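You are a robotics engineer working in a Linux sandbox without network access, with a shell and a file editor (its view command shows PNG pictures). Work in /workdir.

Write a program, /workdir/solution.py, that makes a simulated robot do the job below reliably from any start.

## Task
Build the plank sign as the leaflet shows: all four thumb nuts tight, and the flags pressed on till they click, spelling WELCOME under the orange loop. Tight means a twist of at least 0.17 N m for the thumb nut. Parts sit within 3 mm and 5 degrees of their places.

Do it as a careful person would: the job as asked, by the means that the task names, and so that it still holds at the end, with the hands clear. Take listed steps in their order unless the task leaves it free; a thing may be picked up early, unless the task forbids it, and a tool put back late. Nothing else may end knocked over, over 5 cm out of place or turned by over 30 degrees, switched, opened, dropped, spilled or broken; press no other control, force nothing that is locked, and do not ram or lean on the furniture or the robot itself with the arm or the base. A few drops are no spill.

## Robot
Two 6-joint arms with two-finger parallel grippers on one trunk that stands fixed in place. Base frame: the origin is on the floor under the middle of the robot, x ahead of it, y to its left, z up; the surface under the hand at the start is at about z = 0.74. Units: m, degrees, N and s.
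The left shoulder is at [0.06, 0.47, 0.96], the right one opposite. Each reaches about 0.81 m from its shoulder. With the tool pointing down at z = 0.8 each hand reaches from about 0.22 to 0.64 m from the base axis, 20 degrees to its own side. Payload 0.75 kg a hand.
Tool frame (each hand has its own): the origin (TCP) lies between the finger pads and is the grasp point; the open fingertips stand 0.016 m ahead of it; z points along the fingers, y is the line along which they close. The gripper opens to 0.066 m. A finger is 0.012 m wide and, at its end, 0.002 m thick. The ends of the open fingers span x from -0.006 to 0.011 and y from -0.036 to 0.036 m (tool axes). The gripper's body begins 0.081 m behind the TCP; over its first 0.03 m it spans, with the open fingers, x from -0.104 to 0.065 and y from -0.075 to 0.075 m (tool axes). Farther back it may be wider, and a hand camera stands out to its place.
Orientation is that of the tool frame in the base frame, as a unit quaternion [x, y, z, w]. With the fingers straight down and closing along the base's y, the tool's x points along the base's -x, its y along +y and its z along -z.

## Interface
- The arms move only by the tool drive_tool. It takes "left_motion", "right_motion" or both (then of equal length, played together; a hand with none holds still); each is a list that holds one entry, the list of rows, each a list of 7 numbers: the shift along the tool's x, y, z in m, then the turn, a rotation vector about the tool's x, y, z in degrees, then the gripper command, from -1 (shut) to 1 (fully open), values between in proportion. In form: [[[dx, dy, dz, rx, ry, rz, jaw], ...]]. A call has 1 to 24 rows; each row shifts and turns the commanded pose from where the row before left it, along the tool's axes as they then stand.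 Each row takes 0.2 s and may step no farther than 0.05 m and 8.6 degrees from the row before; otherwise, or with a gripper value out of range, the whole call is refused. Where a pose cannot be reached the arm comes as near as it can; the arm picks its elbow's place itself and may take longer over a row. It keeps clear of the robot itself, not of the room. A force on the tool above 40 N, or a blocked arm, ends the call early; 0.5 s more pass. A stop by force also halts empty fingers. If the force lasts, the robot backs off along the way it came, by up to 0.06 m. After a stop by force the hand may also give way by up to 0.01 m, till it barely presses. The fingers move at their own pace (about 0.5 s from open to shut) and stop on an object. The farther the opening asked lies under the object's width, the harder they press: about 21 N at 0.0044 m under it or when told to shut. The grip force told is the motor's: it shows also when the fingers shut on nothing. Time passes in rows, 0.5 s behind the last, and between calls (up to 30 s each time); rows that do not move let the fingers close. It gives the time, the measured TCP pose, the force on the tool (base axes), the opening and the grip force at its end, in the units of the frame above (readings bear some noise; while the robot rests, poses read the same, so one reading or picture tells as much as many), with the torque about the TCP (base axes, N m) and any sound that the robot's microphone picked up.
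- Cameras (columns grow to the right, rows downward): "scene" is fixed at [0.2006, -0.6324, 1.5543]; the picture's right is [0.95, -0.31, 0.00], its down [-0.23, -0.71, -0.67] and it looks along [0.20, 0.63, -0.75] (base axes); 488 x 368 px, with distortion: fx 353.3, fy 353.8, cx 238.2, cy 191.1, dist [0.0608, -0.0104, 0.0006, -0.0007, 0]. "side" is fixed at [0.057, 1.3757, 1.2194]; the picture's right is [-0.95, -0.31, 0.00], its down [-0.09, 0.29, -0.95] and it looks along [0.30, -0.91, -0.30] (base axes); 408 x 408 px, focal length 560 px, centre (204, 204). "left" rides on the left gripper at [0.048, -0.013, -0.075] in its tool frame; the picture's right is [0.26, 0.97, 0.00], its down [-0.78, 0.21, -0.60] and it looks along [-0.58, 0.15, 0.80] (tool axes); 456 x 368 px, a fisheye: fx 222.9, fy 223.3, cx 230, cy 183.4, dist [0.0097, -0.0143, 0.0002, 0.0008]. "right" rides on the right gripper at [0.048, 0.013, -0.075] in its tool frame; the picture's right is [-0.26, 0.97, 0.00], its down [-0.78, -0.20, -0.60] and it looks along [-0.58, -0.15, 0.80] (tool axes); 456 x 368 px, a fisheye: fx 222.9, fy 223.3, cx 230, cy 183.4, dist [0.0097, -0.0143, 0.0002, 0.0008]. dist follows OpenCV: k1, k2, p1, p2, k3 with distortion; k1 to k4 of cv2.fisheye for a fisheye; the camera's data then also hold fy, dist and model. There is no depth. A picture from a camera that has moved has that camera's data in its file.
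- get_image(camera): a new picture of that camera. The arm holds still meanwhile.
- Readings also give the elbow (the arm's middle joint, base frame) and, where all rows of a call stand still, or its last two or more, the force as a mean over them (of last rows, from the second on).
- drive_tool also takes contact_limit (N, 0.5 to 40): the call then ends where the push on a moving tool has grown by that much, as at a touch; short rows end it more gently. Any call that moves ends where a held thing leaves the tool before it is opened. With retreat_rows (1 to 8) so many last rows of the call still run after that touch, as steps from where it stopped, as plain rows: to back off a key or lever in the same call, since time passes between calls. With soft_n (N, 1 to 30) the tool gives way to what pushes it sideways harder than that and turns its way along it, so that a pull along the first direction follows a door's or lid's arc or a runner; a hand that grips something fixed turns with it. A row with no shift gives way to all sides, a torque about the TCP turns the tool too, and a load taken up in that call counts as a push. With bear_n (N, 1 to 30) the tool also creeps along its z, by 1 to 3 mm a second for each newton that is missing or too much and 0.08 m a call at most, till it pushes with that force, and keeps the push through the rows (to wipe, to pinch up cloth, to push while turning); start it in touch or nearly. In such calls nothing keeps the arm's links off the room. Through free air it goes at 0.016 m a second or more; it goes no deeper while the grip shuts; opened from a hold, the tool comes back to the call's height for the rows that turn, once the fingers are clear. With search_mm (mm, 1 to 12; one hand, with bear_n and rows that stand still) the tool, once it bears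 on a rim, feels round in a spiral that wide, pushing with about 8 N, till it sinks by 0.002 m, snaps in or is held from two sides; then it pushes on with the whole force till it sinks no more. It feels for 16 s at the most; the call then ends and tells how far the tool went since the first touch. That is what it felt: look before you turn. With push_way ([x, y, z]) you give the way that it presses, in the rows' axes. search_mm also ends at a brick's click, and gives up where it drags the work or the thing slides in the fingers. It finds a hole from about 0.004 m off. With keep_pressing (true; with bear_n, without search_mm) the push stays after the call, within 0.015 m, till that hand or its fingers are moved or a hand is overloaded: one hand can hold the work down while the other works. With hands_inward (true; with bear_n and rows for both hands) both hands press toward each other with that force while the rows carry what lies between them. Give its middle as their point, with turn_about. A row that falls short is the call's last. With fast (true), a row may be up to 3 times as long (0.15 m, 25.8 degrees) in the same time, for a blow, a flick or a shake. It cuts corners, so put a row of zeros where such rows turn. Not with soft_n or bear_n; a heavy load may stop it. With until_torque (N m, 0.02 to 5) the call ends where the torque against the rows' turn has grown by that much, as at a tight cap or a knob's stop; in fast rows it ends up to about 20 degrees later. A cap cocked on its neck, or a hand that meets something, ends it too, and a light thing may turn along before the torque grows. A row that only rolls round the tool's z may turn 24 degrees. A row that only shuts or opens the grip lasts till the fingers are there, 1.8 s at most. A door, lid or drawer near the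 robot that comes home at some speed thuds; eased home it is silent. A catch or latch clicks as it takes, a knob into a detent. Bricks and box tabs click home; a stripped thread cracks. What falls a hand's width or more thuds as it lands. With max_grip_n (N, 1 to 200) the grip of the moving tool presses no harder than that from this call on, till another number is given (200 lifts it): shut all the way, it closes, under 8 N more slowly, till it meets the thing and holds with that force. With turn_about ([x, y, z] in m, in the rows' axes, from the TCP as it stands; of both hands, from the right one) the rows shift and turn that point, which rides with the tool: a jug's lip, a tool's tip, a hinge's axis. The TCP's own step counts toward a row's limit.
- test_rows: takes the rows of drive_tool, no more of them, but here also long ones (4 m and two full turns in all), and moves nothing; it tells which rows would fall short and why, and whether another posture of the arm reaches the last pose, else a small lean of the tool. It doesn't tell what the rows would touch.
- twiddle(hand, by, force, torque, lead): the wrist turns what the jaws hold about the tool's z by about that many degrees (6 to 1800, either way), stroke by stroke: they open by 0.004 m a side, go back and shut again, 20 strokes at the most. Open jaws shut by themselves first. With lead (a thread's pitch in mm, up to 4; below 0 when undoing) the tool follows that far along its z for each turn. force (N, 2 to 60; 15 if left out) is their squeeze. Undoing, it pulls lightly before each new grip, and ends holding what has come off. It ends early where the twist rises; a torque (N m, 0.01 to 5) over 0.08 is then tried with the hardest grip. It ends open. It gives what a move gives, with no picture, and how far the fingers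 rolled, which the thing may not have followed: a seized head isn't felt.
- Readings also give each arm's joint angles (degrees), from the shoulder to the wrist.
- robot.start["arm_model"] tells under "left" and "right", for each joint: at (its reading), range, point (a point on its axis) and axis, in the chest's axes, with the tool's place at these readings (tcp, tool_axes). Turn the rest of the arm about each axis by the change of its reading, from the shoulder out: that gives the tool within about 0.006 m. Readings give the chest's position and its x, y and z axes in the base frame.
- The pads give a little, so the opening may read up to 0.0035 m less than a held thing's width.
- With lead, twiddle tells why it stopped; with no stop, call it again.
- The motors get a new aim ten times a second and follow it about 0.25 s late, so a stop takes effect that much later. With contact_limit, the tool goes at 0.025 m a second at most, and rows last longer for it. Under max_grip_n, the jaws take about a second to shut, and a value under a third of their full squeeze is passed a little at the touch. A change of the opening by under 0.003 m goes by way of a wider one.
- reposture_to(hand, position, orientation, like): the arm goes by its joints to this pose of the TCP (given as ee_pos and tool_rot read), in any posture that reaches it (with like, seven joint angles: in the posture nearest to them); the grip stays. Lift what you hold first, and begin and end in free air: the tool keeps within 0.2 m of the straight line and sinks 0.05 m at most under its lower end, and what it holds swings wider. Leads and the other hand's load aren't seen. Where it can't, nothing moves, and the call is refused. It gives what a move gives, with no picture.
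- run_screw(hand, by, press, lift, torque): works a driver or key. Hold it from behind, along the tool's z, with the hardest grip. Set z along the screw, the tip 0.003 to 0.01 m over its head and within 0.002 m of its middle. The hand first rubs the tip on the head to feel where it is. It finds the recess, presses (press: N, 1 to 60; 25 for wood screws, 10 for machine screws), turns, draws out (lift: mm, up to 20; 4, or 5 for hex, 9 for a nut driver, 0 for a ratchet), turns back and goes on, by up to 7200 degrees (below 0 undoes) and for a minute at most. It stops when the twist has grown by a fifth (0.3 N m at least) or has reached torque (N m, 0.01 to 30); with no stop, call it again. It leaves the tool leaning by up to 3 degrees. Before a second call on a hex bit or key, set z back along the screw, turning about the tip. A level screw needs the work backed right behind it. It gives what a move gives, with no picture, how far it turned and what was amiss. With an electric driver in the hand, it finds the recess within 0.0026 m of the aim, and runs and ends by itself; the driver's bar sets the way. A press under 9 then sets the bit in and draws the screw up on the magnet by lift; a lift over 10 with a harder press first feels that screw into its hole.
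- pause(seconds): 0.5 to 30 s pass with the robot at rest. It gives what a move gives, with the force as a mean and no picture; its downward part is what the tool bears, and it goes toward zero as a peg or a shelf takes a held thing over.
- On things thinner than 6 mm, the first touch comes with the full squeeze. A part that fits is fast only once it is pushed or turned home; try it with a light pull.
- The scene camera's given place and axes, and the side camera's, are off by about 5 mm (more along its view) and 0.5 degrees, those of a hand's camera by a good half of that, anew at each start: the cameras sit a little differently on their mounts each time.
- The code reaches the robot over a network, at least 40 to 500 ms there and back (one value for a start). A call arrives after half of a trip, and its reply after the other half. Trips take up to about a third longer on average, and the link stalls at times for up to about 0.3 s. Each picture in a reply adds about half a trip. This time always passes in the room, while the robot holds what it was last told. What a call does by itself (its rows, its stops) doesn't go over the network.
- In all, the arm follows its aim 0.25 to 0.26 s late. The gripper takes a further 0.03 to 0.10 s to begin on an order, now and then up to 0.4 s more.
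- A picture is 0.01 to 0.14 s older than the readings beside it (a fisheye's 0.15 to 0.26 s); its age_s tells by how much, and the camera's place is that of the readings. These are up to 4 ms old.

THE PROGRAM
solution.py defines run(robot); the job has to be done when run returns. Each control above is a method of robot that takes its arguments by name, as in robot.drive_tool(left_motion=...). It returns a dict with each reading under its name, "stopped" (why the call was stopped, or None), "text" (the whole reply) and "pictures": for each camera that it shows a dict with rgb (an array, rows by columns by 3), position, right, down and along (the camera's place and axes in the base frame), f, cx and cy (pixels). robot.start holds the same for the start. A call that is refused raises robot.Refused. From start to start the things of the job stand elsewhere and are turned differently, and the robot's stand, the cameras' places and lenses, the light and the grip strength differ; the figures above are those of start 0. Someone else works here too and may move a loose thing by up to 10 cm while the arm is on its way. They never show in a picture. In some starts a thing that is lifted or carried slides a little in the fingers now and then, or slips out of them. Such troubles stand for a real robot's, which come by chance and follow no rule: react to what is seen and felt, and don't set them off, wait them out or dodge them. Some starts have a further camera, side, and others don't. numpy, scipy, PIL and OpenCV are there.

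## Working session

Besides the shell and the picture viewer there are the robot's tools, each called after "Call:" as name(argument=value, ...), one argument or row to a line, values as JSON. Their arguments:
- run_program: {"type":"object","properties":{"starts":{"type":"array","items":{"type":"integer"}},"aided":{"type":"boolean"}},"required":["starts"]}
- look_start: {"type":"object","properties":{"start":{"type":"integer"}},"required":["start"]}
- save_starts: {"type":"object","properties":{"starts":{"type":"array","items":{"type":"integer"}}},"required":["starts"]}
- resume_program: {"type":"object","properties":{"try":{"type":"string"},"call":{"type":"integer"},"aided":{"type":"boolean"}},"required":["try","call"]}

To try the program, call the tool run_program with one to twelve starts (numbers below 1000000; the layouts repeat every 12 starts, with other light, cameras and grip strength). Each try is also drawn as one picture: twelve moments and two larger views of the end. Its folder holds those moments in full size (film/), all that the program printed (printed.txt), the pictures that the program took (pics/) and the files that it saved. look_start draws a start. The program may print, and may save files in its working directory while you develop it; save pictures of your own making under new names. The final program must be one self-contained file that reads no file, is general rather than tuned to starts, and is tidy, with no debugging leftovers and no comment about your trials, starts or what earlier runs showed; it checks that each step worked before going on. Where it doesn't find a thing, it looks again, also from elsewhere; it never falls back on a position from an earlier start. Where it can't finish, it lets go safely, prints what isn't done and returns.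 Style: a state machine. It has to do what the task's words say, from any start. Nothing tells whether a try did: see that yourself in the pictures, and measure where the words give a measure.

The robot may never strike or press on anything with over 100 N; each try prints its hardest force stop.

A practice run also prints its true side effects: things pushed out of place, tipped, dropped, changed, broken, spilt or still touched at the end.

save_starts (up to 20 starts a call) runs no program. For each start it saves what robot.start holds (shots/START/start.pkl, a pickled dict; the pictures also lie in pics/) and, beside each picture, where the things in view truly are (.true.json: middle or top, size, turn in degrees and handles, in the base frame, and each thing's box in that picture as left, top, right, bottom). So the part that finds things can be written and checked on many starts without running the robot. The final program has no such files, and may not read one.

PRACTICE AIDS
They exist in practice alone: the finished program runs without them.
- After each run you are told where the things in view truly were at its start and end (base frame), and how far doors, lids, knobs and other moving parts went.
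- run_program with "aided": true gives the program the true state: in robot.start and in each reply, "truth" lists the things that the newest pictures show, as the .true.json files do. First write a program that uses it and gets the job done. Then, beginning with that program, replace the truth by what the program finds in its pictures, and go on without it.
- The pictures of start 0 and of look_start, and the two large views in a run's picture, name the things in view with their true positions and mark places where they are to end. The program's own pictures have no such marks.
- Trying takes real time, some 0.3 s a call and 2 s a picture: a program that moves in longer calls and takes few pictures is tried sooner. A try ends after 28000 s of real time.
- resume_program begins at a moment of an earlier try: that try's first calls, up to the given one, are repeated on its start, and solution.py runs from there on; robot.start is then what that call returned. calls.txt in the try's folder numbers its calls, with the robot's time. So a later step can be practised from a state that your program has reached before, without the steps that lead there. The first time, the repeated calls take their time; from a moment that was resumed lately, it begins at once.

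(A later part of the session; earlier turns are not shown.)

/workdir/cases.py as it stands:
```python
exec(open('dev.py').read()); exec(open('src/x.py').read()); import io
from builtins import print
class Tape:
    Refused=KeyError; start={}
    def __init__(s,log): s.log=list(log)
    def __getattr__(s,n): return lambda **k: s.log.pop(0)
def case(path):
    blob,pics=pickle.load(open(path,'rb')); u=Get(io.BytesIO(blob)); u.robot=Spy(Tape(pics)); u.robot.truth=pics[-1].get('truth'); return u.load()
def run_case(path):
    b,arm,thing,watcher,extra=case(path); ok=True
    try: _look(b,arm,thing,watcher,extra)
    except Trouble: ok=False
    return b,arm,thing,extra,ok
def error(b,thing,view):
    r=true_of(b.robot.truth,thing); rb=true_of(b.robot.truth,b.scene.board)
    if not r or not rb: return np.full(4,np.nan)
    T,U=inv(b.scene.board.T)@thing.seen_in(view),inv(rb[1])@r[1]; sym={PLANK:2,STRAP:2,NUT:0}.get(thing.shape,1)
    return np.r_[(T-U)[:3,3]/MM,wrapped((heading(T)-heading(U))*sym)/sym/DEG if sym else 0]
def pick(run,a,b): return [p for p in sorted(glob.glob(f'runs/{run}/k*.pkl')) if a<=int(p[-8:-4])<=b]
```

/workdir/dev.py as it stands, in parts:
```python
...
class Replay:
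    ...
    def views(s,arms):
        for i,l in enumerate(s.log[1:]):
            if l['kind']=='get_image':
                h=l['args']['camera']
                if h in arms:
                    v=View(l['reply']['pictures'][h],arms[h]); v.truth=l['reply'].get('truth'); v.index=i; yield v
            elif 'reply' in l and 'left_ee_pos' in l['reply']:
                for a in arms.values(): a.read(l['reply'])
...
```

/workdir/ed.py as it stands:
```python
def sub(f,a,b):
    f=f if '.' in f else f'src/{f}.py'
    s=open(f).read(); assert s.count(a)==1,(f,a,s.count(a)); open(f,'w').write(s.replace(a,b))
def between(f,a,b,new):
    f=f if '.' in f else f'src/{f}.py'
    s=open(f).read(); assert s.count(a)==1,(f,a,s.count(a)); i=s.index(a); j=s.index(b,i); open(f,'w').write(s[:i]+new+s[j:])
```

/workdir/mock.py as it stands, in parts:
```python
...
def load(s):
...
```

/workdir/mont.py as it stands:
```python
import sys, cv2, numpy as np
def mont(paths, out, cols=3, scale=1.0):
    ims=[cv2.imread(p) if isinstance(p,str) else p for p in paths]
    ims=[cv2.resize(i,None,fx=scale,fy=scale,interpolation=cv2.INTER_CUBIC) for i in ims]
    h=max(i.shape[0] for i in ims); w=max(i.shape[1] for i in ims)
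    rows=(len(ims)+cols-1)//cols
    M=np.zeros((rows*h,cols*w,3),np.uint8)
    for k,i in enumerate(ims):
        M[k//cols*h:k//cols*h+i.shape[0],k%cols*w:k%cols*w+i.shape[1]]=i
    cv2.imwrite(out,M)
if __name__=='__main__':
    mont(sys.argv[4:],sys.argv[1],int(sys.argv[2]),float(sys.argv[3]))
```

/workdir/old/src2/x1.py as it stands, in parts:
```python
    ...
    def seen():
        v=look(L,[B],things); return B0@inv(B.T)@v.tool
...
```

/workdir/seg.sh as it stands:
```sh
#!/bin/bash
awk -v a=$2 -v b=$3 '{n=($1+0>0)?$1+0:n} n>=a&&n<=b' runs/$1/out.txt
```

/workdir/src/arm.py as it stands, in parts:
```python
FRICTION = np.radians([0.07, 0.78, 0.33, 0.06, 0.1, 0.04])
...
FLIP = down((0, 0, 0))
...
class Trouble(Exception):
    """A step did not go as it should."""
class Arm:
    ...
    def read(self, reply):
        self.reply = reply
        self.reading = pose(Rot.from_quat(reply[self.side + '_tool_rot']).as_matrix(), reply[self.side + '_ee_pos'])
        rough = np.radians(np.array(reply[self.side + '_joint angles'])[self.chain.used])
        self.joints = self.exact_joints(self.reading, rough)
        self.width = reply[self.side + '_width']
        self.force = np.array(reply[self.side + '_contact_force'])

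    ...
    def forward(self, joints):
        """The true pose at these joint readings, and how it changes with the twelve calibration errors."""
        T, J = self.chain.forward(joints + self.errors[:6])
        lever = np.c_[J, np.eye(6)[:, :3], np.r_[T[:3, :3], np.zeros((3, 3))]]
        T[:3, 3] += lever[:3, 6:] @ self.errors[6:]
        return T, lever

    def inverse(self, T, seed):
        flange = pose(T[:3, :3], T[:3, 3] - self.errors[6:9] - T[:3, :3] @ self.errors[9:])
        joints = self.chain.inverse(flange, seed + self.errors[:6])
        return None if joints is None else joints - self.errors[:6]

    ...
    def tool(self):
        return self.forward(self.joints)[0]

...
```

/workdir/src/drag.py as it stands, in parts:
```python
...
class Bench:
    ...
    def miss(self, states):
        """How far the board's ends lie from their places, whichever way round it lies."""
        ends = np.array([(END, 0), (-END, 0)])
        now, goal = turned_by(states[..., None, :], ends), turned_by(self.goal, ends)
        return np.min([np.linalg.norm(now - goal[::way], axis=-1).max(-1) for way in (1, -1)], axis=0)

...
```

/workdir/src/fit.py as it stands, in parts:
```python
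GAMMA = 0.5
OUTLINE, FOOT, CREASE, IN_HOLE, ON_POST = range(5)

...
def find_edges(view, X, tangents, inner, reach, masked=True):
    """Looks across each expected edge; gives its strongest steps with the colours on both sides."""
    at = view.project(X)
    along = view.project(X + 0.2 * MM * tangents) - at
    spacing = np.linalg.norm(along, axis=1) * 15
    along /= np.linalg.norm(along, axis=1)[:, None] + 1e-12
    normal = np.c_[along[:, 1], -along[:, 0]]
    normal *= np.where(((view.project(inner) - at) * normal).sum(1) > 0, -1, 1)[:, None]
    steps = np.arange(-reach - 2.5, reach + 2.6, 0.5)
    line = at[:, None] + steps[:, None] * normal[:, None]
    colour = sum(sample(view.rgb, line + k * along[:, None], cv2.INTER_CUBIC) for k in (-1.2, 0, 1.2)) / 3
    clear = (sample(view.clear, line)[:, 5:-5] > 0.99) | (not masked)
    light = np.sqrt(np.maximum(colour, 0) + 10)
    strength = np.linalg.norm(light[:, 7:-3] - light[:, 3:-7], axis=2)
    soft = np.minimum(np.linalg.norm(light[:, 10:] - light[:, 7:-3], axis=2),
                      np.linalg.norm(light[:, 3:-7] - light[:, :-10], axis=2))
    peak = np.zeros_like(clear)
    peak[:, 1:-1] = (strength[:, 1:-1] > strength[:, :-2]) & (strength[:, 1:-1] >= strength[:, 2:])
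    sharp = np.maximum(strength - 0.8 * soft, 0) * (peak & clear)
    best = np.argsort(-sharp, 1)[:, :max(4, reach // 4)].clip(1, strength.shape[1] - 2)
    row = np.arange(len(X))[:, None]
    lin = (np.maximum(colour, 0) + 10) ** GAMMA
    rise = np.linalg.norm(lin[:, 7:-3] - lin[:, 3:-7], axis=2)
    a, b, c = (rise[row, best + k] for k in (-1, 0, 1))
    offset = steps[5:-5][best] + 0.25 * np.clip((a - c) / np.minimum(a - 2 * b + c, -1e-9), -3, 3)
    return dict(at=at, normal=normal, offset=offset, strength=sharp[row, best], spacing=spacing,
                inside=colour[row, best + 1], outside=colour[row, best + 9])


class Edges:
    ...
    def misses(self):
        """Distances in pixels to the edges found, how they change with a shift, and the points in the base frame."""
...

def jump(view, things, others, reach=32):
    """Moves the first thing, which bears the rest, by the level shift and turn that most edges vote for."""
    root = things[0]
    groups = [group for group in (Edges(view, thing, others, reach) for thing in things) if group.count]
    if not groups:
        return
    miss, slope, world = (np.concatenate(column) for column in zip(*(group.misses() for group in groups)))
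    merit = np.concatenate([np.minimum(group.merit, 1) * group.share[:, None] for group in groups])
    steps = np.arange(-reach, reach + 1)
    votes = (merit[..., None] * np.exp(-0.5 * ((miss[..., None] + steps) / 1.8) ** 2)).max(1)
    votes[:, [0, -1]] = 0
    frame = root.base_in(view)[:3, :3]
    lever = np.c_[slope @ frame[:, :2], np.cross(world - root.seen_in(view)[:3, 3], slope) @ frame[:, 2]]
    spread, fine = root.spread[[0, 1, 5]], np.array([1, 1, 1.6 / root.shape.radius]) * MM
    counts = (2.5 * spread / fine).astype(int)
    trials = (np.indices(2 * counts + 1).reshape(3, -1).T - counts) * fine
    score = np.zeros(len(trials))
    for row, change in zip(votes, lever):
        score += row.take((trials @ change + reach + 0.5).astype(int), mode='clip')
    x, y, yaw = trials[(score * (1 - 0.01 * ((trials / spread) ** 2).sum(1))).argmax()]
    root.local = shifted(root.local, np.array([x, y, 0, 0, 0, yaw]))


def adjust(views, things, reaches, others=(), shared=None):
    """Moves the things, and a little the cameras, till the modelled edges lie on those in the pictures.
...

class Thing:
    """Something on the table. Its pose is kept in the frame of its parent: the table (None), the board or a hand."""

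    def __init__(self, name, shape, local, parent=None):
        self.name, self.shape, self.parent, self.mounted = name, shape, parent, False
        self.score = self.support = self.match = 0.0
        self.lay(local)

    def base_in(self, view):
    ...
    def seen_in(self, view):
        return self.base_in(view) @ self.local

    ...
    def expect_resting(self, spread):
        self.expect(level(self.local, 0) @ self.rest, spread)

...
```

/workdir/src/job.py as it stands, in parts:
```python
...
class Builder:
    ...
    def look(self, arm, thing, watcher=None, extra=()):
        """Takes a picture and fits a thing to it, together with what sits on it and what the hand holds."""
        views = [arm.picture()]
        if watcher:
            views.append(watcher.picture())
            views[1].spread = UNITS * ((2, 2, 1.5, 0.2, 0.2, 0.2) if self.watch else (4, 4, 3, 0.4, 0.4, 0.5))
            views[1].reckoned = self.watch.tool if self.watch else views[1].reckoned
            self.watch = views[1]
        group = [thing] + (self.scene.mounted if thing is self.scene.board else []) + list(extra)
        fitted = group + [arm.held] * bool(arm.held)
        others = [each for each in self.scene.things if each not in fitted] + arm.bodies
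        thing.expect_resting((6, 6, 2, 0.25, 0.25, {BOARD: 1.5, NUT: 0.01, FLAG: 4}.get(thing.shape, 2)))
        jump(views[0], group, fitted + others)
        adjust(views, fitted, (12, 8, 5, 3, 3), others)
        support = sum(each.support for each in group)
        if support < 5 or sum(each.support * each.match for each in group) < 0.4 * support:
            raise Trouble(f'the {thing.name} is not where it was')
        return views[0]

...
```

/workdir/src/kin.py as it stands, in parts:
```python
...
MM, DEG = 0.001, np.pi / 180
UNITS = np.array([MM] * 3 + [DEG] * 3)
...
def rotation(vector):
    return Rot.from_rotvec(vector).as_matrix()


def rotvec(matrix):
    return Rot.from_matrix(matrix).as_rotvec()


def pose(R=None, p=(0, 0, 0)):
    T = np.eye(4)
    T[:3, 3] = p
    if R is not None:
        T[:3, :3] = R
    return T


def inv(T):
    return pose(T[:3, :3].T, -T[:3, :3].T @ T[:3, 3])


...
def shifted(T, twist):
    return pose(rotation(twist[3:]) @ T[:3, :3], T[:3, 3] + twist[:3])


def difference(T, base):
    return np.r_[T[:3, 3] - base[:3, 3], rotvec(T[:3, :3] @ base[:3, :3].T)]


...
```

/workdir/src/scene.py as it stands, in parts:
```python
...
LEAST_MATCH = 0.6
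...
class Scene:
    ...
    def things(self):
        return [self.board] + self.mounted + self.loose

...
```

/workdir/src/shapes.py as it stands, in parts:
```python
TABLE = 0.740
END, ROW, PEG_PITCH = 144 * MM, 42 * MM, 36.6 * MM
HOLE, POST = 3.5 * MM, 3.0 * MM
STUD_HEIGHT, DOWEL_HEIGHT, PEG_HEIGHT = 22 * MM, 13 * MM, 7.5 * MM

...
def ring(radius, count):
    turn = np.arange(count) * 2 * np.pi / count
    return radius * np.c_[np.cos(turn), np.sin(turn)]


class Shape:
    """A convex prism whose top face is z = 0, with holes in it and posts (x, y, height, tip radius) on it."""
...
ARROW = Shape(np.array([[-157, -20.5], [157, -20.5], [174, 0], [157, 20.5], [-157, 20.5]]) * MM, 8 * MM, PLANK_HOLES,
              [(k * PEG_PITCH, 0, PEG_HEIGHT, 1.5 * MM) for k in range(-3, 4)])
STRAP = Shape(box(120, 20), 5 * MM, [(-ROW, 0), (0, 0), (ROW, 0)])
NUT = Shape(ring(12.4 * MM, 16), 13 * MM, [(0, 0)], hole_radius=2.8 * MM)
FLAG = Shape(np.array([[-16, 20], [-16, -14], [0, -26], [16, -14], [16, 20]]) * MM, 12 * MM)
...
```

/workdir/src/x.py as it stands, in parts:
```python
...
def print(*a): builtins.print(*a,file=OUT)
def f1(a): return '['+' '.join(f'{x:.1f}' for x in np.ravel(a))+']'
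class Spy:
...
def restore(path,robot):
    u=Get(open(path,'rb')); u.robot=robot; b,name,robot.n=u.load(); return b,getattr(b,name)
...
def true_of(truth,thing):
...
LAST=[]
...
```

```bash
cd /workdir && python3 - <<'E'
from ed import *
between('fit',"    lin = (np.maximum","    a, b, c = (rise","    rise = np.linalg.norm(colour[:, 7:-3] - colour[:, 3:-7], axis=2)\n")
sub('fit',"GAMMA = 0.5\n","")
sub('job',"thing.expect_resting((6, 6, 2, 0.25, 0.25,","thing.expect_resting((6, 6, P[0], P[1], P[1],")
E
cat > w10.py <<'E'
exec(open('cases.py').read())
sets=(('022_start3',538,600),('022_start5',455,545),('022_start5',610,714),('022_start6',205,240),('022_start5',353,400),('022_start3',396,487))
for P in map(eval,sys.argv[1:]):
  s=f'{P}'
  for run,a,z in sets:
    E=[];M=[];TI=[]
    for p in pick(run,a,z)[:16:2]:
        b,arm,thing,extra,ok=run_case(p)
        if not arm.held: continue
        E.append(error(b,arm.held,LAST[0])); M+= [np.concatenate([g.miss for g in LAST[0].groups])]; TI.append(difference(thing.local,thing.expected)[2:5]/UNITS[2:5])
    M=np.concatenate(M); s+=f'\n  {run} {arm.held and arm.held.name[:5]} {np.nanmean(E,0)} {np.nanstd(E,0)} med {np.median(np.abs(M)):.3f} dz,tilt {np.mean(TI,0)} sig {thing.error/UNITS}'
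  print(s)
E
export OMP_NUM_THREADS=1; python3 w10.py 2,.25 4,1.5 > v/m1.txt & python3 w10.py 2,.7 .5,.1 > v/m2.txt; wait; cat v/m1.txt v/m2.txt
```

```text
(2, 0.25)
  022_start3 strap [-2.1  0.1  1.3 -0.7] [1.2 0.6 1.3 0.2] med 0.128 dz,tilt [0.4 0.1 0.7] sig [0.2 0.2 0.2 0.1 0.2 0.1]
  022_start5 strap [-1.8 -0.8  1.5  0.2] [0.8 0.5 0.8 0.3] med 0.123 dz,tilt [-1.2  0.  -0. ] sig [0.3 0.4 0.3 0.2 0.2 0.1]
  022_start5 nut [ 0.4 -1.2  2.3  0. ] [0.5 0.7 1.  0. ] med 0.226 dz,tilt [-0.7  0.2  0.1] sig [0.3 0.2 0.4 0.2 0.1 0.1]
  022_start6 black [-2.2 -0.1 -0.2 -0. ] [0.2 0.3 0.3 0.1] med 0.215 dz,tilt [ 0.1 -0.1 -0. ] sig [0.1 0.2 0.2 0.1 0.1 0. ]
  022_start5 black [ 1.   0.1 -1.2  0.1] [1.6 0.4 0.4 0.3] med 0.201 dz,tilt [1.1 0.2 0.1] sig [0.1 0.2 0.2 0.1 0.1 0. ]
  022_start3 green [ 0.1 -1.8  1.2 -0.2] [0.5 0.3 0.5 0.3] med 0.140 dz,tilt [-0.4 -0.   0.1] sig [0.2 0.2 0.2 0.1 0.1 0.1]
(4, 1.5)
  022_start3 strap [-1.9 -0.2  0.9 -0.7] [1.2 0.5 1.  0.2] med 0.109 dz,tilt [ 0.9 -0.   1.6] sig [0.2 0.2 0.2 0.1 0.2 0.1]
  022_start5 strap [-1.9 -1.   1.5  0.2] [0.6 0.7 1.6 0.3] med 0.128 dz,tilt [-1.3  0.  -0.2] sig [0.3 0.4 0.4 0.5 0.8 0.1]
  022_start5 nut [ 0.6 -1.2  2.7  0. ] [0.5 0.7 0.9 0. ] med 0.206 dz,tilt [0.1 0.7 0.2] sig [0.3 0.2 0.6 0.3 0.2 0.1]
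  022_start6 black [-2.2 -0.1 -0.2 -0. ] [0.2 0.3 0.3 0.1] med 0.217 dz,tilt [ 0.2 -0.1 -0. ] sig [0.1 0.2 0.2 0.1 0.2 0. ]
  022_start5 black [ 1.   0.1 -1.1  0.2] [1.7 0.4 0.4 0.3] med 0.202 dz,tilt [1.  0.3 0. ] sig [0.1 0.2 0.2 0.1 0.1 0. ]
  022_start3 green [ 0.  -1.8  1.2 -0.2] [0.5 0.3 0.8 0.4] med 0.140 dz,tilt [-0.4 -0.   0.1] sig [0.2 0.2 0.3 0.1 0.2 0.1]
(2, 0.7)
  022_start3 strap [-2.  -0.1  1.  -0.7] [1.2 0.6 1.1 0.2] med 0.110 dz,tilt [0.8 0.  1.4] sig [0.2 0.2 0.2 0.1 0.2 0.1]
  022_start5 strap [-1.9 -0.8  1.6  0.2] [0.6 0.6 1.4 0.3] med 0.125 dz,tilt [-1.3  0.1 -0. ] sig [0.3 0.4 0.3 0.4 0.6 0.1]
  022_start5 nut [ 0.6 -1.2  2.6  0. ] [0.5 0.7 0.9 0. ] med 0.208 dz,tilt [-0.1  0.6  0.2] sig [0.3 0.2 0.6 0.3 0.2 0.1]
  022_start6 black [-2.2 -0.1 -0.2 -0. ] [0.2 0.3 0.3 0.1] med 0.216 dz,tilt [ 0.2 -0.1 -0. ] sig [0.1 0.2 0.2 0.1 0.2 0. ]
  022_start5 black [ 1.1  0.1 -1.2  0.1] [1.6 0.4 0.4 0.3] med 0.198 dz,tilt [1.1 0.2 0.1] sig [0.1 0.2 0.2 0.1 0.1 0. ]
  022_start3 green [ 0.  -1.8  1.1 -0.2] [0.5 0.3 0.7 0.4] med 0.139 dz,tilt [-0.3 -0.1  0.1] sig [0.2 0.2 0.3 0.1 0.2 0.1]
(0.5, 0.1)
  022_start3 strap [-2.2 -0.1  2.  -0.7] [1.3 0.4 0.8 0.2] med 0.153 dz,tilt [-0.1  0.   0.2] sig [0.2 0.2 0.2 0.1 0.1 0.1]
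  022_start5 strap [-1.7 -0.9  1.1  0.3] [0.9 0.5 0.5 0.3] med 0.139 dz,tilt [-0.9  0.  -0. ] sig [0.3 0.3 0.2 0.1 0.1 0.1]
  022_start5 nut [ 0.2 -1.2  2.   0. ] [0.4 0.7 0.9 0. ] med 0.241 dz,tilt [-0.8  0.1  0. ] sig [0.2 0.2 0.2 0.1 0.1 0.1]
  022_start6 black [-2.2 -0.1 -0.1 -0. ] [0.2 0.3 0.4 0.1] med 0.218 dz,tilt [ 0.1 -0.  -0. ] sig [0.1 0.2 0.2 0.1 0.1 0. ]
  022_start5 black [ 0.6  0.1 -1.   0.1] [1.  0.4 0.3 0.3] med 0.202 dz,tilt [0.9 0.1 0. ] sig [0.1 0.2 0.1 0.  0.1 0. ]
  022_start3 green [ 0.1 -1.7  1.2 -0.2] [0.5 0.3 0.3 0.3] med 0.140 dz,tilt [-0.3 -0.   0. ] sig [0.2 0.2 0.2 0.1 0.1 0.1]
```

```bash
cd /workdir && cat > w10.py <<'E'
exec(open('cases.py').read())
sets=(('022_start3',538,600),('022_start5',455,545),('022_start5',610,714),('022_start6',205,240),('022_start5',353,400),('022_start3',396,487))
P=2,.4
for Q in map(eval,sys.argv[1:]):
  s=f'{Q}'; ARROW.posts=[((k*Q[0]+Q[1])*MM,0,Q[2]*MM,Q[3]*MM) for k in range(-3,4)]
  for run,a,z in sets:
    E=[];M=[]
    for p in pick(run,a,z)[:12:2]:
        b,arm,thing,extra,ok=run_case(p)
        if not arm.held: continue
        E.append(error(b,arm.held,LAST[0])); M+= [g.miss[g.kind==ON_POST] for g in LAST[0].groups if g.thing.shape is ARROW]
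    M=np.concatenate(M); s+=f' | {np.nanmean(E,0)[:3]} {np.minimum(np.abs(M),1.5).mean():.2f}'
  print(s)
E
export OMP_NUM_THREADS=1; python3 w10.py 36.6,0,7.5,1.5 36.3,0,7.5,1.5 36,0,7.5,1.5 35.7,0,7.5,1.5  36.6,0,7,1.5 > v/m1.txt & python3 w10.py 37,0,7.5,1.5 36.6,1,7.5,1.5 36.6,-1,7.5,1.5 36.6,0,8,1.5 36.6,0,7.5,2 > v/m2.txt; wait; cat v/m1.txt v/m2.txt;  python3 -c "
import pickle
for t in pickle.load(open('runs/022_start5/k0621.pkl','rb'))[1][0]['truth']: print(t['name'],t['size'],t['foot_top_z'])"
```

```text
(36.6, 0, 7.5, 1.5) | [-2.6  0.1  1.4] 0.42 | [-1.8 -0.8  1.5] 0.61 | [ 0.5 -1.4  2.3] 0.96 | [-2.2 -0.1 -0.2] 0.48 | [ 1.1  0.2 -1.2] 0.42 | [ 0.2 -1.7  1.3] 0.62
(36.3, 0, 7.5, 1.5) | [-1.9  0.2  1. ] 0.40 | [-1.1 -1.   1.1] 0.69 | [ 0.5 -1.3  2.3] 0.95 | [-2.   0.  -0.1] 0.52 | [ 1.   0.1 -1.1] 0.46 | [ 0.2 -1.7  1.5] 0.68
(36, 0, 7.5, 1.5) | [-1.3  0.   1.2] 0.42 | [-0.4 -1.1  0.9] 0.79 | [ 0.5 -1.4  2.4] 0.90 | [-2.   0.1 -0.1] 0.64 | [ 0.9  0.1 -1.1] 0.58 | [ 0.1 -1.7  1.6] 0.75
(35.7, 0, 7.5, 1.5) | [-0.7 -0.   1.3] 0.54 | [-0.1 -1.1  1.2] 0.84 | [ 0.7 -1.5  2.4] 0.82 | [-2.   0.2 -0.1] 0.68 | [ 0.9  0.1 -1.1] 0.67 | [ 0.1 -1.8  2. ] 0.81
(36.6, 0, 7, 1.5) | [-2.6  0.1  1.3] 0.52 | [-1.9 -1.   1.1] 0.66 | [ 0.5 -1.3  2.3] 0.97 | [-2.2 -0.1 -0.1] 0.53 | [ 1.4  0.3 -1.1] 0.47 | [ 0.2 -1.7  1.2] 0.63
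(37, 0, 7.5, 1.5) | [-3.5 -0.1  1.9] 0.50 | [-3.1 -0.5  2.4] 0.52 | [ 0.5 -1.4  2.3] 1.07 | [-2.2 -0.1 -0.2] 0.58 | [ 2.6  0.2 -1.4] 0.52 | [ 0.3 -1.7  1.4] 0.59
(36.6, 1, 7.5, 1.5) | [-1.8  0.1  1.4] 0.40 | [-0.7 -0.9  1.2] 0.63 | [ 0.5 -1.4  2.3] 0.93 | [-2.2 -0.  -0.1] 0.47 | [ 1.   0.1 -1.3] 0.44 | [ 0.4 -1.7  1.1] 0.62
(36.6, -1, 7.5, 1.5) | [-3.4 -0.1  1.5] 0.47 | [-3.1 -0.6  2.1] 0.55 | [ 0.5 -1.4  2.3] 1.01 | [-2.   0.  -0.2] 0.49 | [ 2.5  0.2 -1.3] 0.42 | [-0.1 -1.7  1.4] 0.63
(36.6, 0, 8, 1.5) | [-2.5  0.1  1.6] 0.43 | [-1.7 -0.7  1.8] 0.61 | [ 0.5 -1.4  2.3] 0.93 | [-2.2 -0.1 -0.2] 0.49 | [ 1.1  0.1 -1.3] 0.47 | [ 0.2 -1.7  1.5] 0.63
(36.6, 0, 7.5, 2) | [-2.5  0.   1.7] 0.45 | [-1.6 -0.7  1.9] 0.64 | [ 0.6 -1.4  2.4] 0.94 | [-2.2 -0.1 -0.2] 0.48 | [ 1.1  0.1 -1.3] 0.49 | [ 0.2 -1.7  1.6] 0.63
sign backing board [0.31, 0.161, 0.036] [0.74, 0.776]
purple plank [0.314, 0.041, 0.008] [0.754, 0.762]
black plank [0.331, 0.041, 0.016] [0.754, 0.77]
green plank [0.314, 0.041, 0.008] [0.754, 0.762]
end strap [0.02, 0.12, 0.005] [0.762, 0.767]
end strap [0.02, 0.12, 0.005] [0.762, 0.767]
thumb nut [0.025, 0.025, 0.013] [0.744, 0.757]
thumb nut [0.025, 0.025, 0.013] [0.744, 0.757]
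thumb nut [0.025, 0.025, 0.013] [0.744, 0.757]
thumb nut [0.025, 0.025, 0.013] [0.773, 0.786]
orange letter flag [0.032, 0.046, 0.012] [0.74, 0.752]
cream letter flag [0.032, 0.046, 0.012] [0.744, 0.756]
purple letter flag [0.032, 0.046, 0.012] [0.744, 0.756]
green letter flag [0.032, 0.046, 0.012] [0.74, 0.752]
yellow letter flag [0.032, 0.046, 0.012] [0.744, 0.756]
pink letter flag [0.032, 0.046, 0.012] [0.74, 0.752]
```

```bash
cd /workdir && cat > w11.py <<'E'
exec(open('cases.py').read())
P=2,.4
def pegs(v,t):
    g=[g for g in v.groups if g.thing is t]
    if not g: return {}
    g=g[0]; r,slope,w=g.misses(); R=t.seen_in(v)[:3,:3]; out={}
    for name,c,kind in [(f'p{k}',(k*PEG_PITCH,0),ON_POST) for k in range(-3,4)]+[('h-',(-END,0),IN_HOLE),('h+',(END,0),IN_HOLE)]:
        m=(g.kind==kind)&(np.linalg.norm(g.P[:,:2]-c,axis=1)<6*MM)&(np.abs(g.miss)<2.5)
        if m.sum()<7: continue
        J=np.c_[(slope[m]@R)[:,:2]*MM,np.ones(m.sum())]; out[name]=-np.linalg.lstsq(J,g.miss[m],rcond=None)[0]
    return out
for run,a,z in (('022_start6',162,246),('022_start5',339,402),('022_start3',277,369)):
    for p in pick(run,a,z)[::2]:
        b,arm,thing,extra,ok=run_case(p); t=arm.held or (extra and extra[0]) or thing
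        for v in LAST: print(p[5:-4],v.arm.side[0],' '.join(f'{k}:{x[0]:.1f}' for k,x in pegs(v,t).items()),end=' | ')
        print()
E
OMP_NUM_THREADS=1 python3 w11.py
```

```text
022_start6/k0162 l h-:0.4 | 022_start6/k0162 r h+:-1.0 | 
022_start6/k0175 l p-1:-0.0 p0:-0.0 p1:0.0 p2:-0.1 p3:-0.5 h+:0.2 | 
022_start6/k0195 l p-3:0.2 p-2:0.2 p-1:0.1 p0:0.1 p1:-0.0 h-:0.3 | 
022_start6/k0208 l p-3:-0.5 p-2:0.6 p-1:-0.3 p0:-0.0 p1:0.0 h-:0.3 | 022_start6/k0208 r p3:-1.1 h+:-0.3 | 
022_start6/k0223 l p-3:-0.1 p-2:0.4 p-1:-0.3 p0:0.1 p1:0.1 h-:0.4 | 022_start6/k0223 r p3:-0.8 h+:-0.3 | 
022_start6/k0240 l p-3:-0.0 p-2:0.0 p-1:-0.1 p0:-0.2 p1:0.1 h-:0.1 | 022_start6/k0240 r p2:2.0 p3:-0.5 h+:0.0 | 
022_start5/k0339 l h+:-0.8 | 022_start5/k0339 r h-:0.6 | 
022_start5/k0346 l p-1:-0.0 p0:0.1 p1:-0.2 p2:0.1 p3:-0.6 h+:0.2 | 
022_start5/k0356 l p-1:0.0 p0:-0.0 p1:-0.0 p2:0.1 p3:0.8 h+:0.1 | 022_start5/k0356 r p-3:1.1 p-2:-0.7 h-:0.5 | 
022_start5/k0375 l p-1:-0.1 p0:0.1 p1:-0.3 p2:-0.1 p3:0.8 h+:0.4 | 022_start5/k0375 r p-3:1.1 p-2:-0.1 h-:0.9 | 
022_start5/k0391 l p-1:-0.2 p0:0.1 p1:-0.1 p2:-0.1 p3:0.6 h+:0.1 | 022_start5/k0391 r p-3:-0.3 p-2:-1.2 h-:-1.1 | 
022_start3/k0277 l h-:-0.5 | 022_start3/k0277 r h+:0.2 | 
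022_start3/k0290 l p-3:-0.0 p-2:-0.4 p-1:-0.4 p0:-0.1 p1:0.4 h-:0.1 | 
022_start3/k0310 l p-3:-0.1 p-2:-0.3 p-1:-0.3 p0:-0.1 p1:0.6 h-:0.0 | 
022_start3/k0328 l p-3:1.1 p-2:-0.2 p-1:0.1 p0:-0.1 p1:-0.0 h-:0.0 | 022_start3/k0328 r p3:-1.0 h+:-0.3 | 
022_start3/k0337 l p-3:1.2 p-2:0.2 p-1:0.1 p0:-0.1 p1:-0.1 h-:0.2 | 022_start3/k0337 r p3:-0.3 h+:-0.2 | 
022_start3/k0346 l p-3:1.4 p-2:0.3 p-1:0.0 p0:-0.2 p1:-0.0 h-:0.2 | 022_start3/k0346 r p3:-0.7 h+:-0.2 | 
022_start3/k0361 l p-3:0.3 p-2:-0.0 p-1:0.1 p0:-0.1 p1:0.0 h-:-0.3 | 022_start3/k0361 r p2:0.3 p3:-0.4 h+:0.1 | 
```

```bash
cd /workdir && cat > w12.py <<'E'
exec(open('dev.py').read()); exec(open('src/x.py').read()); from builtins import print
np.set_printoptions(precision=2,suppress=True,linewidth=200)
class Tape:
    Refused=KeyError; start={}
    def __init__(s,log): s.log=list(log)
    def __getattr__(s,n): return lambda **k: s.log.pop(0)['reply']
f=sys.argv[1]; log=pickle.load(open(f,'rb')); b,_=restore(f.replace('/l0','/c0').replace('/l1','/c1'),Spy(Tape([]))); a=b.arm
cmd=a.chain.forward(a.command)[0]; q=a.command
for l in log:
    if a.side+'_motion' not in l['args']: continue
    for r in l['args'][a.side+'_motion'][0]: cmd=cmd@pose(rotation(np.radians(r[3:6])),r[:3]); q=a.chain.inverse(cmd,q)
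    j0=a.joints; a.read(l['reply']); print(len(l['args'][a.side+'_motion'][0]),'lag',(q-a.joints)/DEG,'moved',(a.joints-j0)/DEG,'tool',a.tool[:3,3]/MM)
E
python3 w12.py runs/022_start3/l0493_fetch.pkl | cut -c1-150 | sed -n '3,12p;30,50p'
```

```text
2 lag [ 0.51 -1.75 -0.16 -1.85  0.41  0.91] moved [ 0.09  0.06 -0.02  0.53  0.15 -0.46] tool [529.35 512.   773.51]
2 lag [ 0.29 -2.15 -0.1  -1.49  0.18  0.6 ] moved [ 0.04 -0.02 -0.09 -0.07  0.45 -0.01] tool [528.47 511.72 774.08]
2 lag [ 0.14 -1.88 -0.29 -1.79  0.56  0.9 ] moved [ 0.06 -0.22  0.02  0.24 -0.35 -0.2 ] tool [530.38 510.81 775.81]
2 lag [ 0.   -1.91 -0.16 -1.64  0.6   0.8 ] moved [-0.07 -0.02 -0.12 -0.01  0.15 -0.05] tool [530.69 511.42 776.5 ]
2 lag [ 0.16 -1.79  0.28 -1.72  0.5   0.76] moved [-0.29 -0.08  0.08  0.09  0.26  0.01] tool [529.39 513.46 776.87]
2 lag [ 0.38 -1.78  0.22 -1.63  0.48  0.46] moved [-0.   -0.04  0.04  0.    0.    0.22] tool [529.3  513.46 777.08]
2 lag [ 0.38 -1.76 -0.41 -1.72  0.38  0.84] moved [ 0.17 -0.04  0.03  0.02 -0.1  -0.3 ] tool [529.7  512.05 777.28]
2 lag [ 0.36 -1.79 -0.3  -1.69  0.27  0.77] moved [-0.    0.02 -0.23  0.01  0.1  -0.  ] tool [530.81 512.15 778.07]
3 lag [ 0.44 -1.9   0.59 -1.78  0.05  1.  ] moved [ 0.39 -0.05  0.16 -1.12 -0.05  1.15] tool [530.   511.94 777.74]
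2 lag [ 0.22 -1.76  0.55 -1.3   0.06  0.54] moved [ 0.01 -0.03  0.03  0.   -0.    0.01] tool [529.9  511.84 777.85]
2 lag [ 0.34 -1.66  0.07 -1.33  0.07  0.5 ] moved [ 0.17  0.   -0.08 -0.14  0.06 -0.08] tool [528.97 511.67 765.9 ]
2 lag [ 0.15 -1.91  0.06 -1.88  0.37  0.89] moved [-0.05 -0.04 -0.02  0.48 -0.22 -0.45] tool [530.14 510.9  766.39]
2 lag [ 0.03 -1.91  0.46 -1.63  0.54  0.74] moved [-0.08 -0.02  0.19  0.1   0.08 -0.26] tool [528.61 511.12 765.78]
2 lag [ 0.01 -1.94 -0.15 -1.57  0.22  0.64] moved [-0.14 -0.03 -0.01  0.07  0.4  -0.06] tool [527.31 511.96 766.04]
2 lag [ 0.21 -1.81 -0.19 -1.92  0.19  0.9 ] moved [-0.23 -0.05 -0.29  0.37 -0.19 -0.22] tool [530.01 513.18 767.64]
2 lag [ 0.33 -1.81  0.53 -1.47  0.1   0.78] moved [ 0.09  0.02 -0.11 -0.19  0.3  -0.13] tool [529.64 512.87 767.92]
2 lag [ 0.39 -1.71  0.49 -1.62  0.14  0.84] moved [-0.02 -0.04  0.06  0.05 -0.24 -0.05] tool [530.23 512.96 768.04]
2 lag [ 0.34 -1.67  0.33 -1.62  0.52  0.72] moved [ 0.12 -0.1   0.35  0.04 -0.36  0.08] tool [529.61 511.85 767.47]
1 lag [ 0.36 -1.63  0.27 -1.76  0.52  0.82] moved [-0.01 -0.04  0.06  0.14  0.   -0.1 ] tool [529.4  511.56 767.57]
```

```bash
cd /workdir && for f in runs/022_start3/l0104_fetch.pkl runs/022_start3/l0134_drag.pkl runs/022_start3/l0168_fetch.pkl runs/022_start3/l0277_fetch.pkl runs/022_start3/l0373_fetch.pkl runs/022_start3/l0493_fetch.pkl runs/022_start6/l0120_fetch.pkl runs/022_start6/l0162_fetch.pkl runs/022_start5/l0551_fetch.pkl runs/022_start1/l0896_fetch.pkl; do echo $f; python3 w12.py $f | sed 's/moved.*tool//' | sed -n '2,4p'; done
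```

```text
runs/022_start3/l0104_fetch.pkl
5 lag [ 0.03  0.56  0.43 -0.86 -0.49  1.  ]  [350.13 126.79 777.81]
2 lag [-0.17 -0.86 -0.16 -0.2  -0.36  0.32]  [351.05 125.84 778.62]
6 lag [-0.19  0.56  0.26 -0.46 -0.43  0.41]  [350.72 126.3  764.4 ]
runs/022_start3/l0134_drag.pkl
runs/022_start3/l0168_fetch.pkl
6 lag [ 0.24  0.51  0.01 -1.76  0.42  0.99]  [441.2  386.96 782.63]
2 lag [ 0.28 -0.84 -0.71 -1.72  0.64  0.81]  [441.4  386.32 783.82]
2 lag [ 0.22 -1.   -0.6  -1.41  0.45  0.42]  [442.63 386.02 784.79]
runs/022_start3/l0277_fetch.pkl
6 lag [ 0.33 -0.13 -0.31 -2.22  0.57  1.32]  [438.81 585.37 759.71]
2 lag [ 0.14 -1.75 -1.06 -2.14  0.69  1.15]  [440.45 584.51 759.79]
2 lag [ 0.07 -1.68 -0.86 -2.13  0.76  1.37]  [443.26 585.76 763.76]
runs/022_start3/l0373_fetch.pkl
6 lag [ 0.27  0.52  0.1  -1.48  0.63  0.81]  [439.3  319.17 783.64]
2 lag [ 0.25 -1.07  0.15 -1.38  0.6   0.83]  [438.69 318.15 783.4 ]
2 lag [ 0.21 -1.26  0.24 -1.23  0.31  0.49]  [438.66 318.75 785.97]
runs/022_start3/l0493_fetch.pkl
6 lag [ 0.38 -0.3   0.49 -1.79  0.23  0.88]  [529.7  514.24 773.86]
2 lag [ 0.51 -1.75 -0.16 -1.85  0.41  0.91]  [529.35 512.   773.51]
2 lag [ 0.29 -2.15 -0.1  -1.49  0.18  0.6 ]  [528.47 511.72 774.08]
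runs/022_start6/l0120_fetch.pkl
6 lag [-0.18  0.49 -0.39 -1.02 -0.33  0.16]  [439.83 407.11 781.31]
2 lag [-0.27 -1.01 -0.53 -1.17  0.01  0.67]  [447.27 406.53 784.24]
2 lag [-0.29 -1.05  0.15 -0.95  0.24  0.65]  [447.46 407.8  784.84]
runs/022_start6/l0162_fetch.pkl
6 lag [-0.12  0.4   0.15 -1.41 -0.11  0.75]  [447.21 473.82 783.18]
2 lag [-0.32 -1.1  -0.46 -1.18 -0.08  0.58]  [448.81 474.36 784.14]
2 lag [-0.4  -1.21 -0.38 -1.17 -0.01  0.45]  [450.72 475.38 786.59]
runs/022_start5/l0551_fetch.pkl
12 lag [ 0.17  0.14  0.36 -0.65 -0.59  1.46]  [381.58 487.92 818.47]
6 lag [ 0.15  0.31  0.98 -1.2  -0.68  1.75]  [382.98 487.51 785.57]
2 lag [ 0.01 -1.05  1.02 -0.63 -0.68  1.43]  [383.27 487.99 786.16]
runs/022_start1/l0896_fetch.pkl
24 lag [-0.1  -0.43 -0.05 -1.02  0.54  0.4 ]  [451.4  352.27 815.18]
6 lag [ 0.06 -0.24  0.66 -1.16  0.06  0.55]  [447.86 352.4  779.59]
2 lag [-0.21 -1.53  0.   -1.02  0.6   0.46]  [448.36 352.4  779.58]
```

```bash
cd /workdir && cat > w13.py <<'E'
exec(open('dev.py').read()); exec(open('src/x.py').read()); from builtins import print
from scipy.optimize import least_squares
np.set_printoptions(precision=2,suppress=True,linewidth=200)
class Tape:
    Refused=KeyError; start={}
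    def __init__(s,log): s.log=list(log)
for s in (1,3,5,6):
  d=f'runs/022_start{s}/'; log=pickle.load(open(d+'l0000_survey.pkl','rb')); b,_=restore(d+'c0000_survey.pkl',Spy(Tape([])))
  for a in b.arms:
    T0=a.chain.forward(a.command)[0]; cmd=T0.copy(); q=a.command; lead=np.zeros(6); data=[]
    for l in log:
        if a.side+'_motion' not in l['args']: continue
        for r in l['args'][a.side+'_motion'][0]:
            cmd=cmd@pose(rotation(np.radians(r[3:6])),r[:3]); q2=a.chain.inverse(cmd,q); lead=np.clip(lead+(q2-q),-FRICTION,FRICTION); q=q2
        a.read(l['reply']); data.append((cmd,a.joints,lead))
    W=np.array([.1,.4,.25,.1,.1,.05])*DEG
    def res(e): E=shifted(T0,e*UNITS)@inv(T0); return np.array([a.chain.inverse(E@c,j)-j-l for c,j,l in data])
    e=least_squares(lambda e:(res(e)/W).ravel(),np.zeros(6),loss='soft_l1').x
    print(s,a.side,'E',e,'to vertical',rotvec(FLIP[:3,:3]@T0[:3,:3].T)/DEG,'\n    before',np.abs(res(e*0)).mean(0)/DEG,'after',res(e).mean(0)/DEG,res(e).std(0)/DEG)
E
python3 w13.py
```

```text
1 left E [ 1.35 -0.86  6.81 -0.95 -0.4   0.12] to vertical [-0.8  -0.46  0.23] 
    before [0.18 0.56 0.4  0.74 0.31 0.33] after [ 0.01 -0.66 -0.37  0.04 -0.08  0.06] [0.22 0.4  0.47 0.2  0.33 0.26]
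1 right E [ 1.11  0.07  2.35  0.2  -0.36 -0.03] to vertical [ 0.46 -0.69 -0.11] 
    before [0.17 0.58 0.36 0.17 0.27 0.23] after [ 0.04 -0.41 -0.2  -0.01 -0.15  0.02] [0.24 0.61 0.38 0.16 0.31 0.29]
3 left E [ 0.73 -1.06  5.95 -0.7  -0.4   0.23] to vertical [-0.69 -0.46  0.23] 
    before [0.14 0.52 0.31 0.55 0.17 0.25] after [ 0.01 -0.83 -0.22 -0.02 -0.04  0.07] [0.13 0.32 0.22 0.12 0.12 0.22]
3 right E [ 0.91  1.    2.78  0.57  0.05 -0.13] to vertical [ 0.69 -0.57 -0.34] 
    before [0.16 0.35 0.29 0.52 0.27 0.22] after [ 0.02 -0.21 -0.25  0.03 -0.1   0.06] [0.18 0.34 0.2  0.23 0.25 0.21]
5 left E [ 0.23  0.28  9.03 -1.1  -0.45  0.19] to vertical [-0.8  -0.57  0.46] 
    before [0.28 0.42 0.57 0.82 0.37 0.47] after [-0.01 -0.88 -0.18  0.06 -0.08 -0.01] [0.2  0.32 0.41 0.17 0.31 0.25]
5 right E [ 0.65  1.25  3.06  0.17 -0.48  0.08] to vertical [ 0.46 -0.69 -0.11] 
    before [0.15 0.4  0.26 0.26 0.23 0.18] after [ 0.01 -0.38 -0.22 -0.03 -0.12 -0.  ] [0.13 0.36 0.28 0.19 0.25 0.21]
6 left E [ 0.42 -0.53  5.98 -0.62 -0.6   0.12] to vertical [-0.46 -0.69  0.23] 
    before [0.18 0.39 0.13 0.51 0.21 0.3 ] after [-0.03 -0.91 -0.13 -0.05 -0.11 -0.01] [0.13 0.17 0.22 0.14 0.22 0.22]
6 right E [-0.44  0.19  5.03  0.62 -0.52 -0.13] to vertical [ 0.57 -0.57 -0.46] 
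    before [0.17 0.38 0.38 0.29 0.33 0.32] after [ 0.01 -0.67 -0.18  0.04 -0.22 -0.01] [0.17 0.43 0.3  0.13 0.33 0.27]
```

```bash
cd /workdir && sed -e "s/for s in (1,3,5,6):/for s in (5,):/; s/0000_survey/0104_survey/g" w13.py > w14.py && python3 w14.py; python3 -c "
import pickle
print(pickle.load(open('runs/022_start5/l0099_present.pkl','rb'))[0]['reply']['text'])"; ./seg.sh 022_start5 77 100 | cut -c1-150
```

```text
5 left E [ 2.1  -0.39  1.79 -0.49 -0.49 -0.49] to vertical [-2.3   3.05  3.2 ] 
    before [0.2  0.53 0.21 0.4  0.24 0.54] after [-0.   -0.66 -0.25  0.03 -0.07 -0.01] [0.15 0.41 0.22 0.16 0.22 0.21]
5 right E [ 0.19  0.49  4.24  0.52 -0.7  -0.18] to vertical [ 0.27 -0.81 -2.93] 
    before [0.12 0.59 0.59 0.29 0.5  0.17] after [ 0.01 -1.02 -0.08  0.04 -0.12  0.04] [0.12 0.61 0.77 0.14 0.37 0.13]
clock: 181.9
left_ee_pos: [0.4514, 0.3024, 0.8248]
left_tool_rot: [-0.157, 0.987, -0.008, 0.019]
left_contact_force: [-0.2, 1.7, 0.4]
left_wrist_torque: [-0.16, -0.04, 0.04]
left_width: 0.0
left_gripper_force: 18.0
left_joint angles: [23.4, 24.9, 0.0, 102.7, -0.5, 50.2, 41.7]
left_elbow: [0.2259, 0.398, 1.2069]
right_ee_pos: [0.2932, -0.4513, 0.9839]
right_tool_rot: [-0.024, 1.0, 0.002, -0.005]
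right_contact_force: [1.1, 0.6, -0.6]
right_wrist_torque: [0.0, 0.03, 0.0]
right_width: 0.066
right_gripper_force: 0.0
right_joint angles: [4.4, -21.4, 0.0, 126.3, 0.3, 75.7, 1.5]
right_elbow: [0.006, -0.474, 1.2609]
left joints allow a turn about the tool's z of: [210.0, -130.0]
chest position: [0.0001, 0.0001, 0.9598]
chest axes: [[1.0, 0.0, 0.0], [0.0, 1.0, -0.0001], [0.0, 0.0001, 1.0]]
stopped in row 10 (left hand): the held thing left the tool; the commanded pose is now the measured one
  77 look board m0.88/63 mv[1.2 0.0 -0.5 0.2] err[-2.2 2.7 -1.2 0.8] F[0.2 -0.5 -7.1]
77 t=154 CHOOSE
77 t=154 FETCH purple plank left tilt 0 open 16 cost 0.2 from [465.8 366.4 764.7] to [327.3 45.8 760.8] mount
  79 look purple m1.00/139 mv[3.3 0.6 -0.3 -0.1] err[-3.9 6.0 0.4 1.2] F[-9.6 2.9 1.7]
  89 look purple m1.00/135 mv[-0.1 0.3 0.7 -0.0] err[-4.0 6.3 1.1 1.2] F[4.7 -2.1 -5.5]
      shut 39.6 of 41.0 F[4.1 -0.4 5.9]
99 t=179 PRESENT
   >100  | stopped in row 10 (left hand): the held thing left the tool; the commanded pose is now the measured 
present: stopped in row 10 (left hand): the held thing left the tool; the commanded pose is now the measured one
100 t=182 RECOVER
```

```bash
cd /workdir && python3 - <<'E'
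from ed import *
sub('shapes',"NUT = Shape(ring(12.4 * MM, 16), 13 * MM, [(0, 0)], hole_radius=2.8 * MM)","NUT = Shape(ring(12.75 * MM, 16), 13 * MM, [(0, 0)], hole_radius=3.1 * MM)")
sub('shapes',"22 * MM, 13 * MM, 7.5 * MM","22 * MM, 13 * MM, 8 * MM")
sub('shapes',"36.6 * MM","36.5 * MM")
sub('job',"P[0], P[1], P[1],","2, 0.35, 0.35,")
between('job',"        jump(views[0], group","        return views[0]",'''        if track(views, group, fitted, others) < LEAST_MATCH + 0.08:
            raise Trouble(f'the {thing.name} is not where it was')
''')
between('fit',"def jump(view","    root = things[0]",'''def jump(view, things, others, reach=32):
    """The pose of the first thing, which bears the rest, after the level shift and turn that most edges vote for."""
''')
sub('fit',"    if not groups:\n        return\n    miss, slope","    if not groups:\n        return root.local\n    miss, slope")
sub('fit',"    root.local = shifted(root.local, np.array([x, y, 0, 0, 0, yaw]))","    return shifted(root.local, np.array([x, y, 0, 0, 0, yaw]))")
sub('fit',"class Thing:",'''def track(views, group, fitted, others):
    """Fits things from where they are expected, or from farther off if that fits clearly better.

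    The first of the group bears the rest of it. Gives the share of the group's edges that were seen.
    """
    def fit(poses):
        for thing, local in zip(fitted, poses):
            thing.local = local
        adjust(views, fitted, (10, 7, 5, 3, 3), others)
        support = sum(thing.support for thing in group)
        return sum(thing.support * thing.match for thing in group) / (support + 1), [thing.local for thing in fitted]

    near = [thing.local for thing in fitted]
    far = [jump(views[0], group, fitted + others)] + near[1:]
    leap = np.abs(difference(far[0], near[0])) @ [1, 1, 0, 0, 0, group[0].shape.radius]
    far_share, far = fit(far) if leap > 2.5 * MM else (0, None)
    share = fit(near)[0]
    return fit(far)[0] if far_share > share + 0.03 else share


class Thing:''')
E
cat > w15.py <<'E'
exec(open('cases.py').read())
_track=track; SH=[0]
def track(*a): SH[0]=_track(*a); return SH[0]
for spec in sys.argv[1:]:
    run,a,z,st=spec.split(':'); print(spec)
    for p in pick(run,int(a),int(z))[::int(st)]:
        t0=time.time(); b,arm,thing,extra,ok=run_case(p); t=arm.held or (extra and extra[0])
        r=true_of(b.robot.truth,thing)
        print(' ',p[-8:-4],thing.name[:3],f'{SH[0]:.2f}',t.name[:3]+f' m{t.match:.2f}' if t else '',f1(error(b,t,LAST[0])) if t else f1((thing.T-r[1])[:3,3]/MM) if r else '',end=';')
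    print()
E
export OMP_NUM_THREADS=1; python3 w15.py 022_start1:0:131:1 022_start1:500:560:1 022_start5:599:714:2 > v/m1.txt & python3 w15.py 022_start3:0:600:3 022_start6:0:250:2 > v/m2.txt; wait; cat v/m1.txt v/m2.txt
```

```text
022_start1:0:131:1
  0044 M 0.93  [0.4 -0.9 -1.6];  0048 M 0.96  [-0.0 -0.6 -0.6];  0050 M 0.95  [0.2 -0.8 -0.4];  0061 nut 0.80  [-0.4 0.3 -0.7];  0068 nut 0.75  [-0.3 0.2 0.4];  0083 boa 0.93  [-0.1 1.5 -1.2];  0087 boa 0.97  [0.4 1.7 -2.1];  0098 boa 0.93  [-0.7 -0.5 -0.5];  0101 boa 0.96  [-0.5 -0.6 -1.4];  0104 boa 0.89  [-0.5 -0.8 -1.0];  0115 boa 0.99  [-0.8 -1.0 0.4];  0117 pur 0.99  [2.1 1.8 -0.3];  0121 pur 0.99  [2.8 2.3 0.4];  0130 boa 0.84 pur m1.00 [-1.0 0.3 -1.1 -0.7];
022_start1:500:560:1
  0501 boa 0.92  [0.6 -0.4 -0.1];  0507 boa 0.92  [-0.3 -0.5 0.6];  0519 boa 0.96  [-0.5 -0.7 1.7];  0521 pur 0.99  [2.0 1.2 0.2];  0531 pur 0.99  [2.5 1.5 0.0];  0545 boa 0.85 pur m0.97 [-0.5 0.7 -0.3 -0.1];  0548 boa 0.69 pur m0.99 [-3.5 7.1 -2.3 2.2];  0558 boa 0.70 pur m0.98 [-3.7 7.3 -2.5 2.6];
022_start5:599:714:2
  0599 boa 0.95 str m0.97 [0.3 0.5 2.0 0.5];  0604 nut 0.93  [0.2 3.4 -1.0];  0612 boa 0.97 nut m0.85 [0.3 -2.4 2.3 0.0];  0621 boa 0.97 nut m0.90 [-0.4 -0.6 1.8 0.0];  0631 boa 0.97 nut m0.90 [-0.4 -0.5 2.0 0.0];  0638 boa 0.95 nut m0.90 [-0.1 -0.3 0.3 0.0];  0651 boa 0.97 nut m0.90 [-1.1 -2.1 1.4 0.0];  0662 boa 0.97 nut m0.95 [0.3 -1.4 1.5 0.0];  0674 boa 0.97 nut m0.90 [0.9 -2.5 2.0 0.0];  0682 boa 0.97 nut m0.95 [0.3 -1.1 2.3 0.0];  0689 boa 0.98 nut m0.90 [-0.9 0.5 2.5 0.0];  0702 boa 0.97 nut m0.90 [-1.5 -0.7 1.4 0.0];  0707 boa 0.97 nut m0.90 [-0.1 -0.3 2.0 0.0];
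022_start3:0:600:3
  0044 M 0.16  [57.2 2.0 -0.2];  0107 nut 0.81  [0.1 -1.0 1.3];  0129 nut 0.84  [1.9 -0.6 -1.4];  0149 boa 0.92  [0.3 -1.1 0.4];  0168 boa 0.92  [2.0 -1.0 -2.4];  0191 pur 0.99  [1.7 -0.1 -0.3];  0215 boa 0.93 pur m0.99 [-0.5 -0.0 -0.7 -0.1];  0235 boa 0.92 pur m0.99 [-0.3 -0.2 -0.7 -0.9];  0265 boa 0.96 pur m0.98 [-0.1 0.6 -0.6 -0.0];  0280 bla 0.94  [0.4 0.9 -1.9];  0310 bla 0.97  [-0.8 0.3 -2.5];  0332 boa 0.95 bla m0.97 [-0.3 0.0 0.6 0.2];  0346 boa 0.95 bla m0.97 [-0.5 -0.0 0.8 0.2];  0367 boa 0.95 bla m0.97 [-1.8 -0.1 -0.7 -0.0];  0386 gre 0.99  [2.1 -0.2 0.0];  0403 boa 0.92 gre m0.99 [0.5 -1.3 0.9 -0.2];  0421 boa 0.92 gre m0.99 [0.4 -1.4 1.2 -0.1];  0440 boa 0.94 gre m0.98 [0.1 -2.1 2.1 -0.1];  0452 boa 0.94 gre m0.99 [0.3 -2.1 2.6 -0.7];  0469 boa 0.95 gre m0.97 [-1.1 -1.8 0.8 0.2];  0487 boa 0.94 gre m0.96 [0.7 0.0 1.5 -0.4];  0506 str 0.99  [-0.5 0.2 -0.1];  0538 boa 0.96 str m0.95 [-3.0 0.2 2.9 -0.9];  0549 boa 0.96 str m0.97 [-1.2 0.6 -0.1 -0.7];  0560 boa 0.97 str m0.96 [-1.0 -0.1 -0.7 -0.7];  0568 boa 0.96 str m0.97 [-1.6 1.0 -0.9 -0.6];  0581 boa 0.98 str m0.96 [-0.1 -0.3 0.4 -0.7];  0598 boa 0.99 str m0.92 [-0.4 -0.4 1.2 -0.0];
022_start6:0:250:2
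  0044 nut 0.84  [-5.4 1.5 -1.3];  0056 nut 0.90  [-5.7 1.9 -1.0];  0072 nut 0.91  [-5.4 2.4 -0.4];  0091 boa 0.93  [-7.3 1.6 -1.0];  0105 boa 0.85  [-7.4 0.5 0.6];  0112 boa 0.95  [-5.6 4.0 -2.1];  0123 pur 0.99  [-6.9 3.3 -0.9];  0137 boa 0.92 pur m0.99 [-1.4 -0.0 0.1 0.5];  0147 boa 0.92 pur m0.99 [-1.2 0.2 -0.1 -0.1];  0162 boa 0.94 pur m0.99 [-0.7 0.3 -1.4 -0.2];  0175 bla 0.95  [-8.4 3.1 0.4];  0195 bla 0.97  [-6.7 1.5 -0.2];  0208 boa 0.93 bla m0.97 [-1.5 0.1 -0.6 0.1];  0223 boa 0.92 bla m0.97 [-1.7 0.9 -0.8 0.0];  0240 boa 0.95 bla m0.97 [-1.5 0.2 -0.4 -0.0];
```

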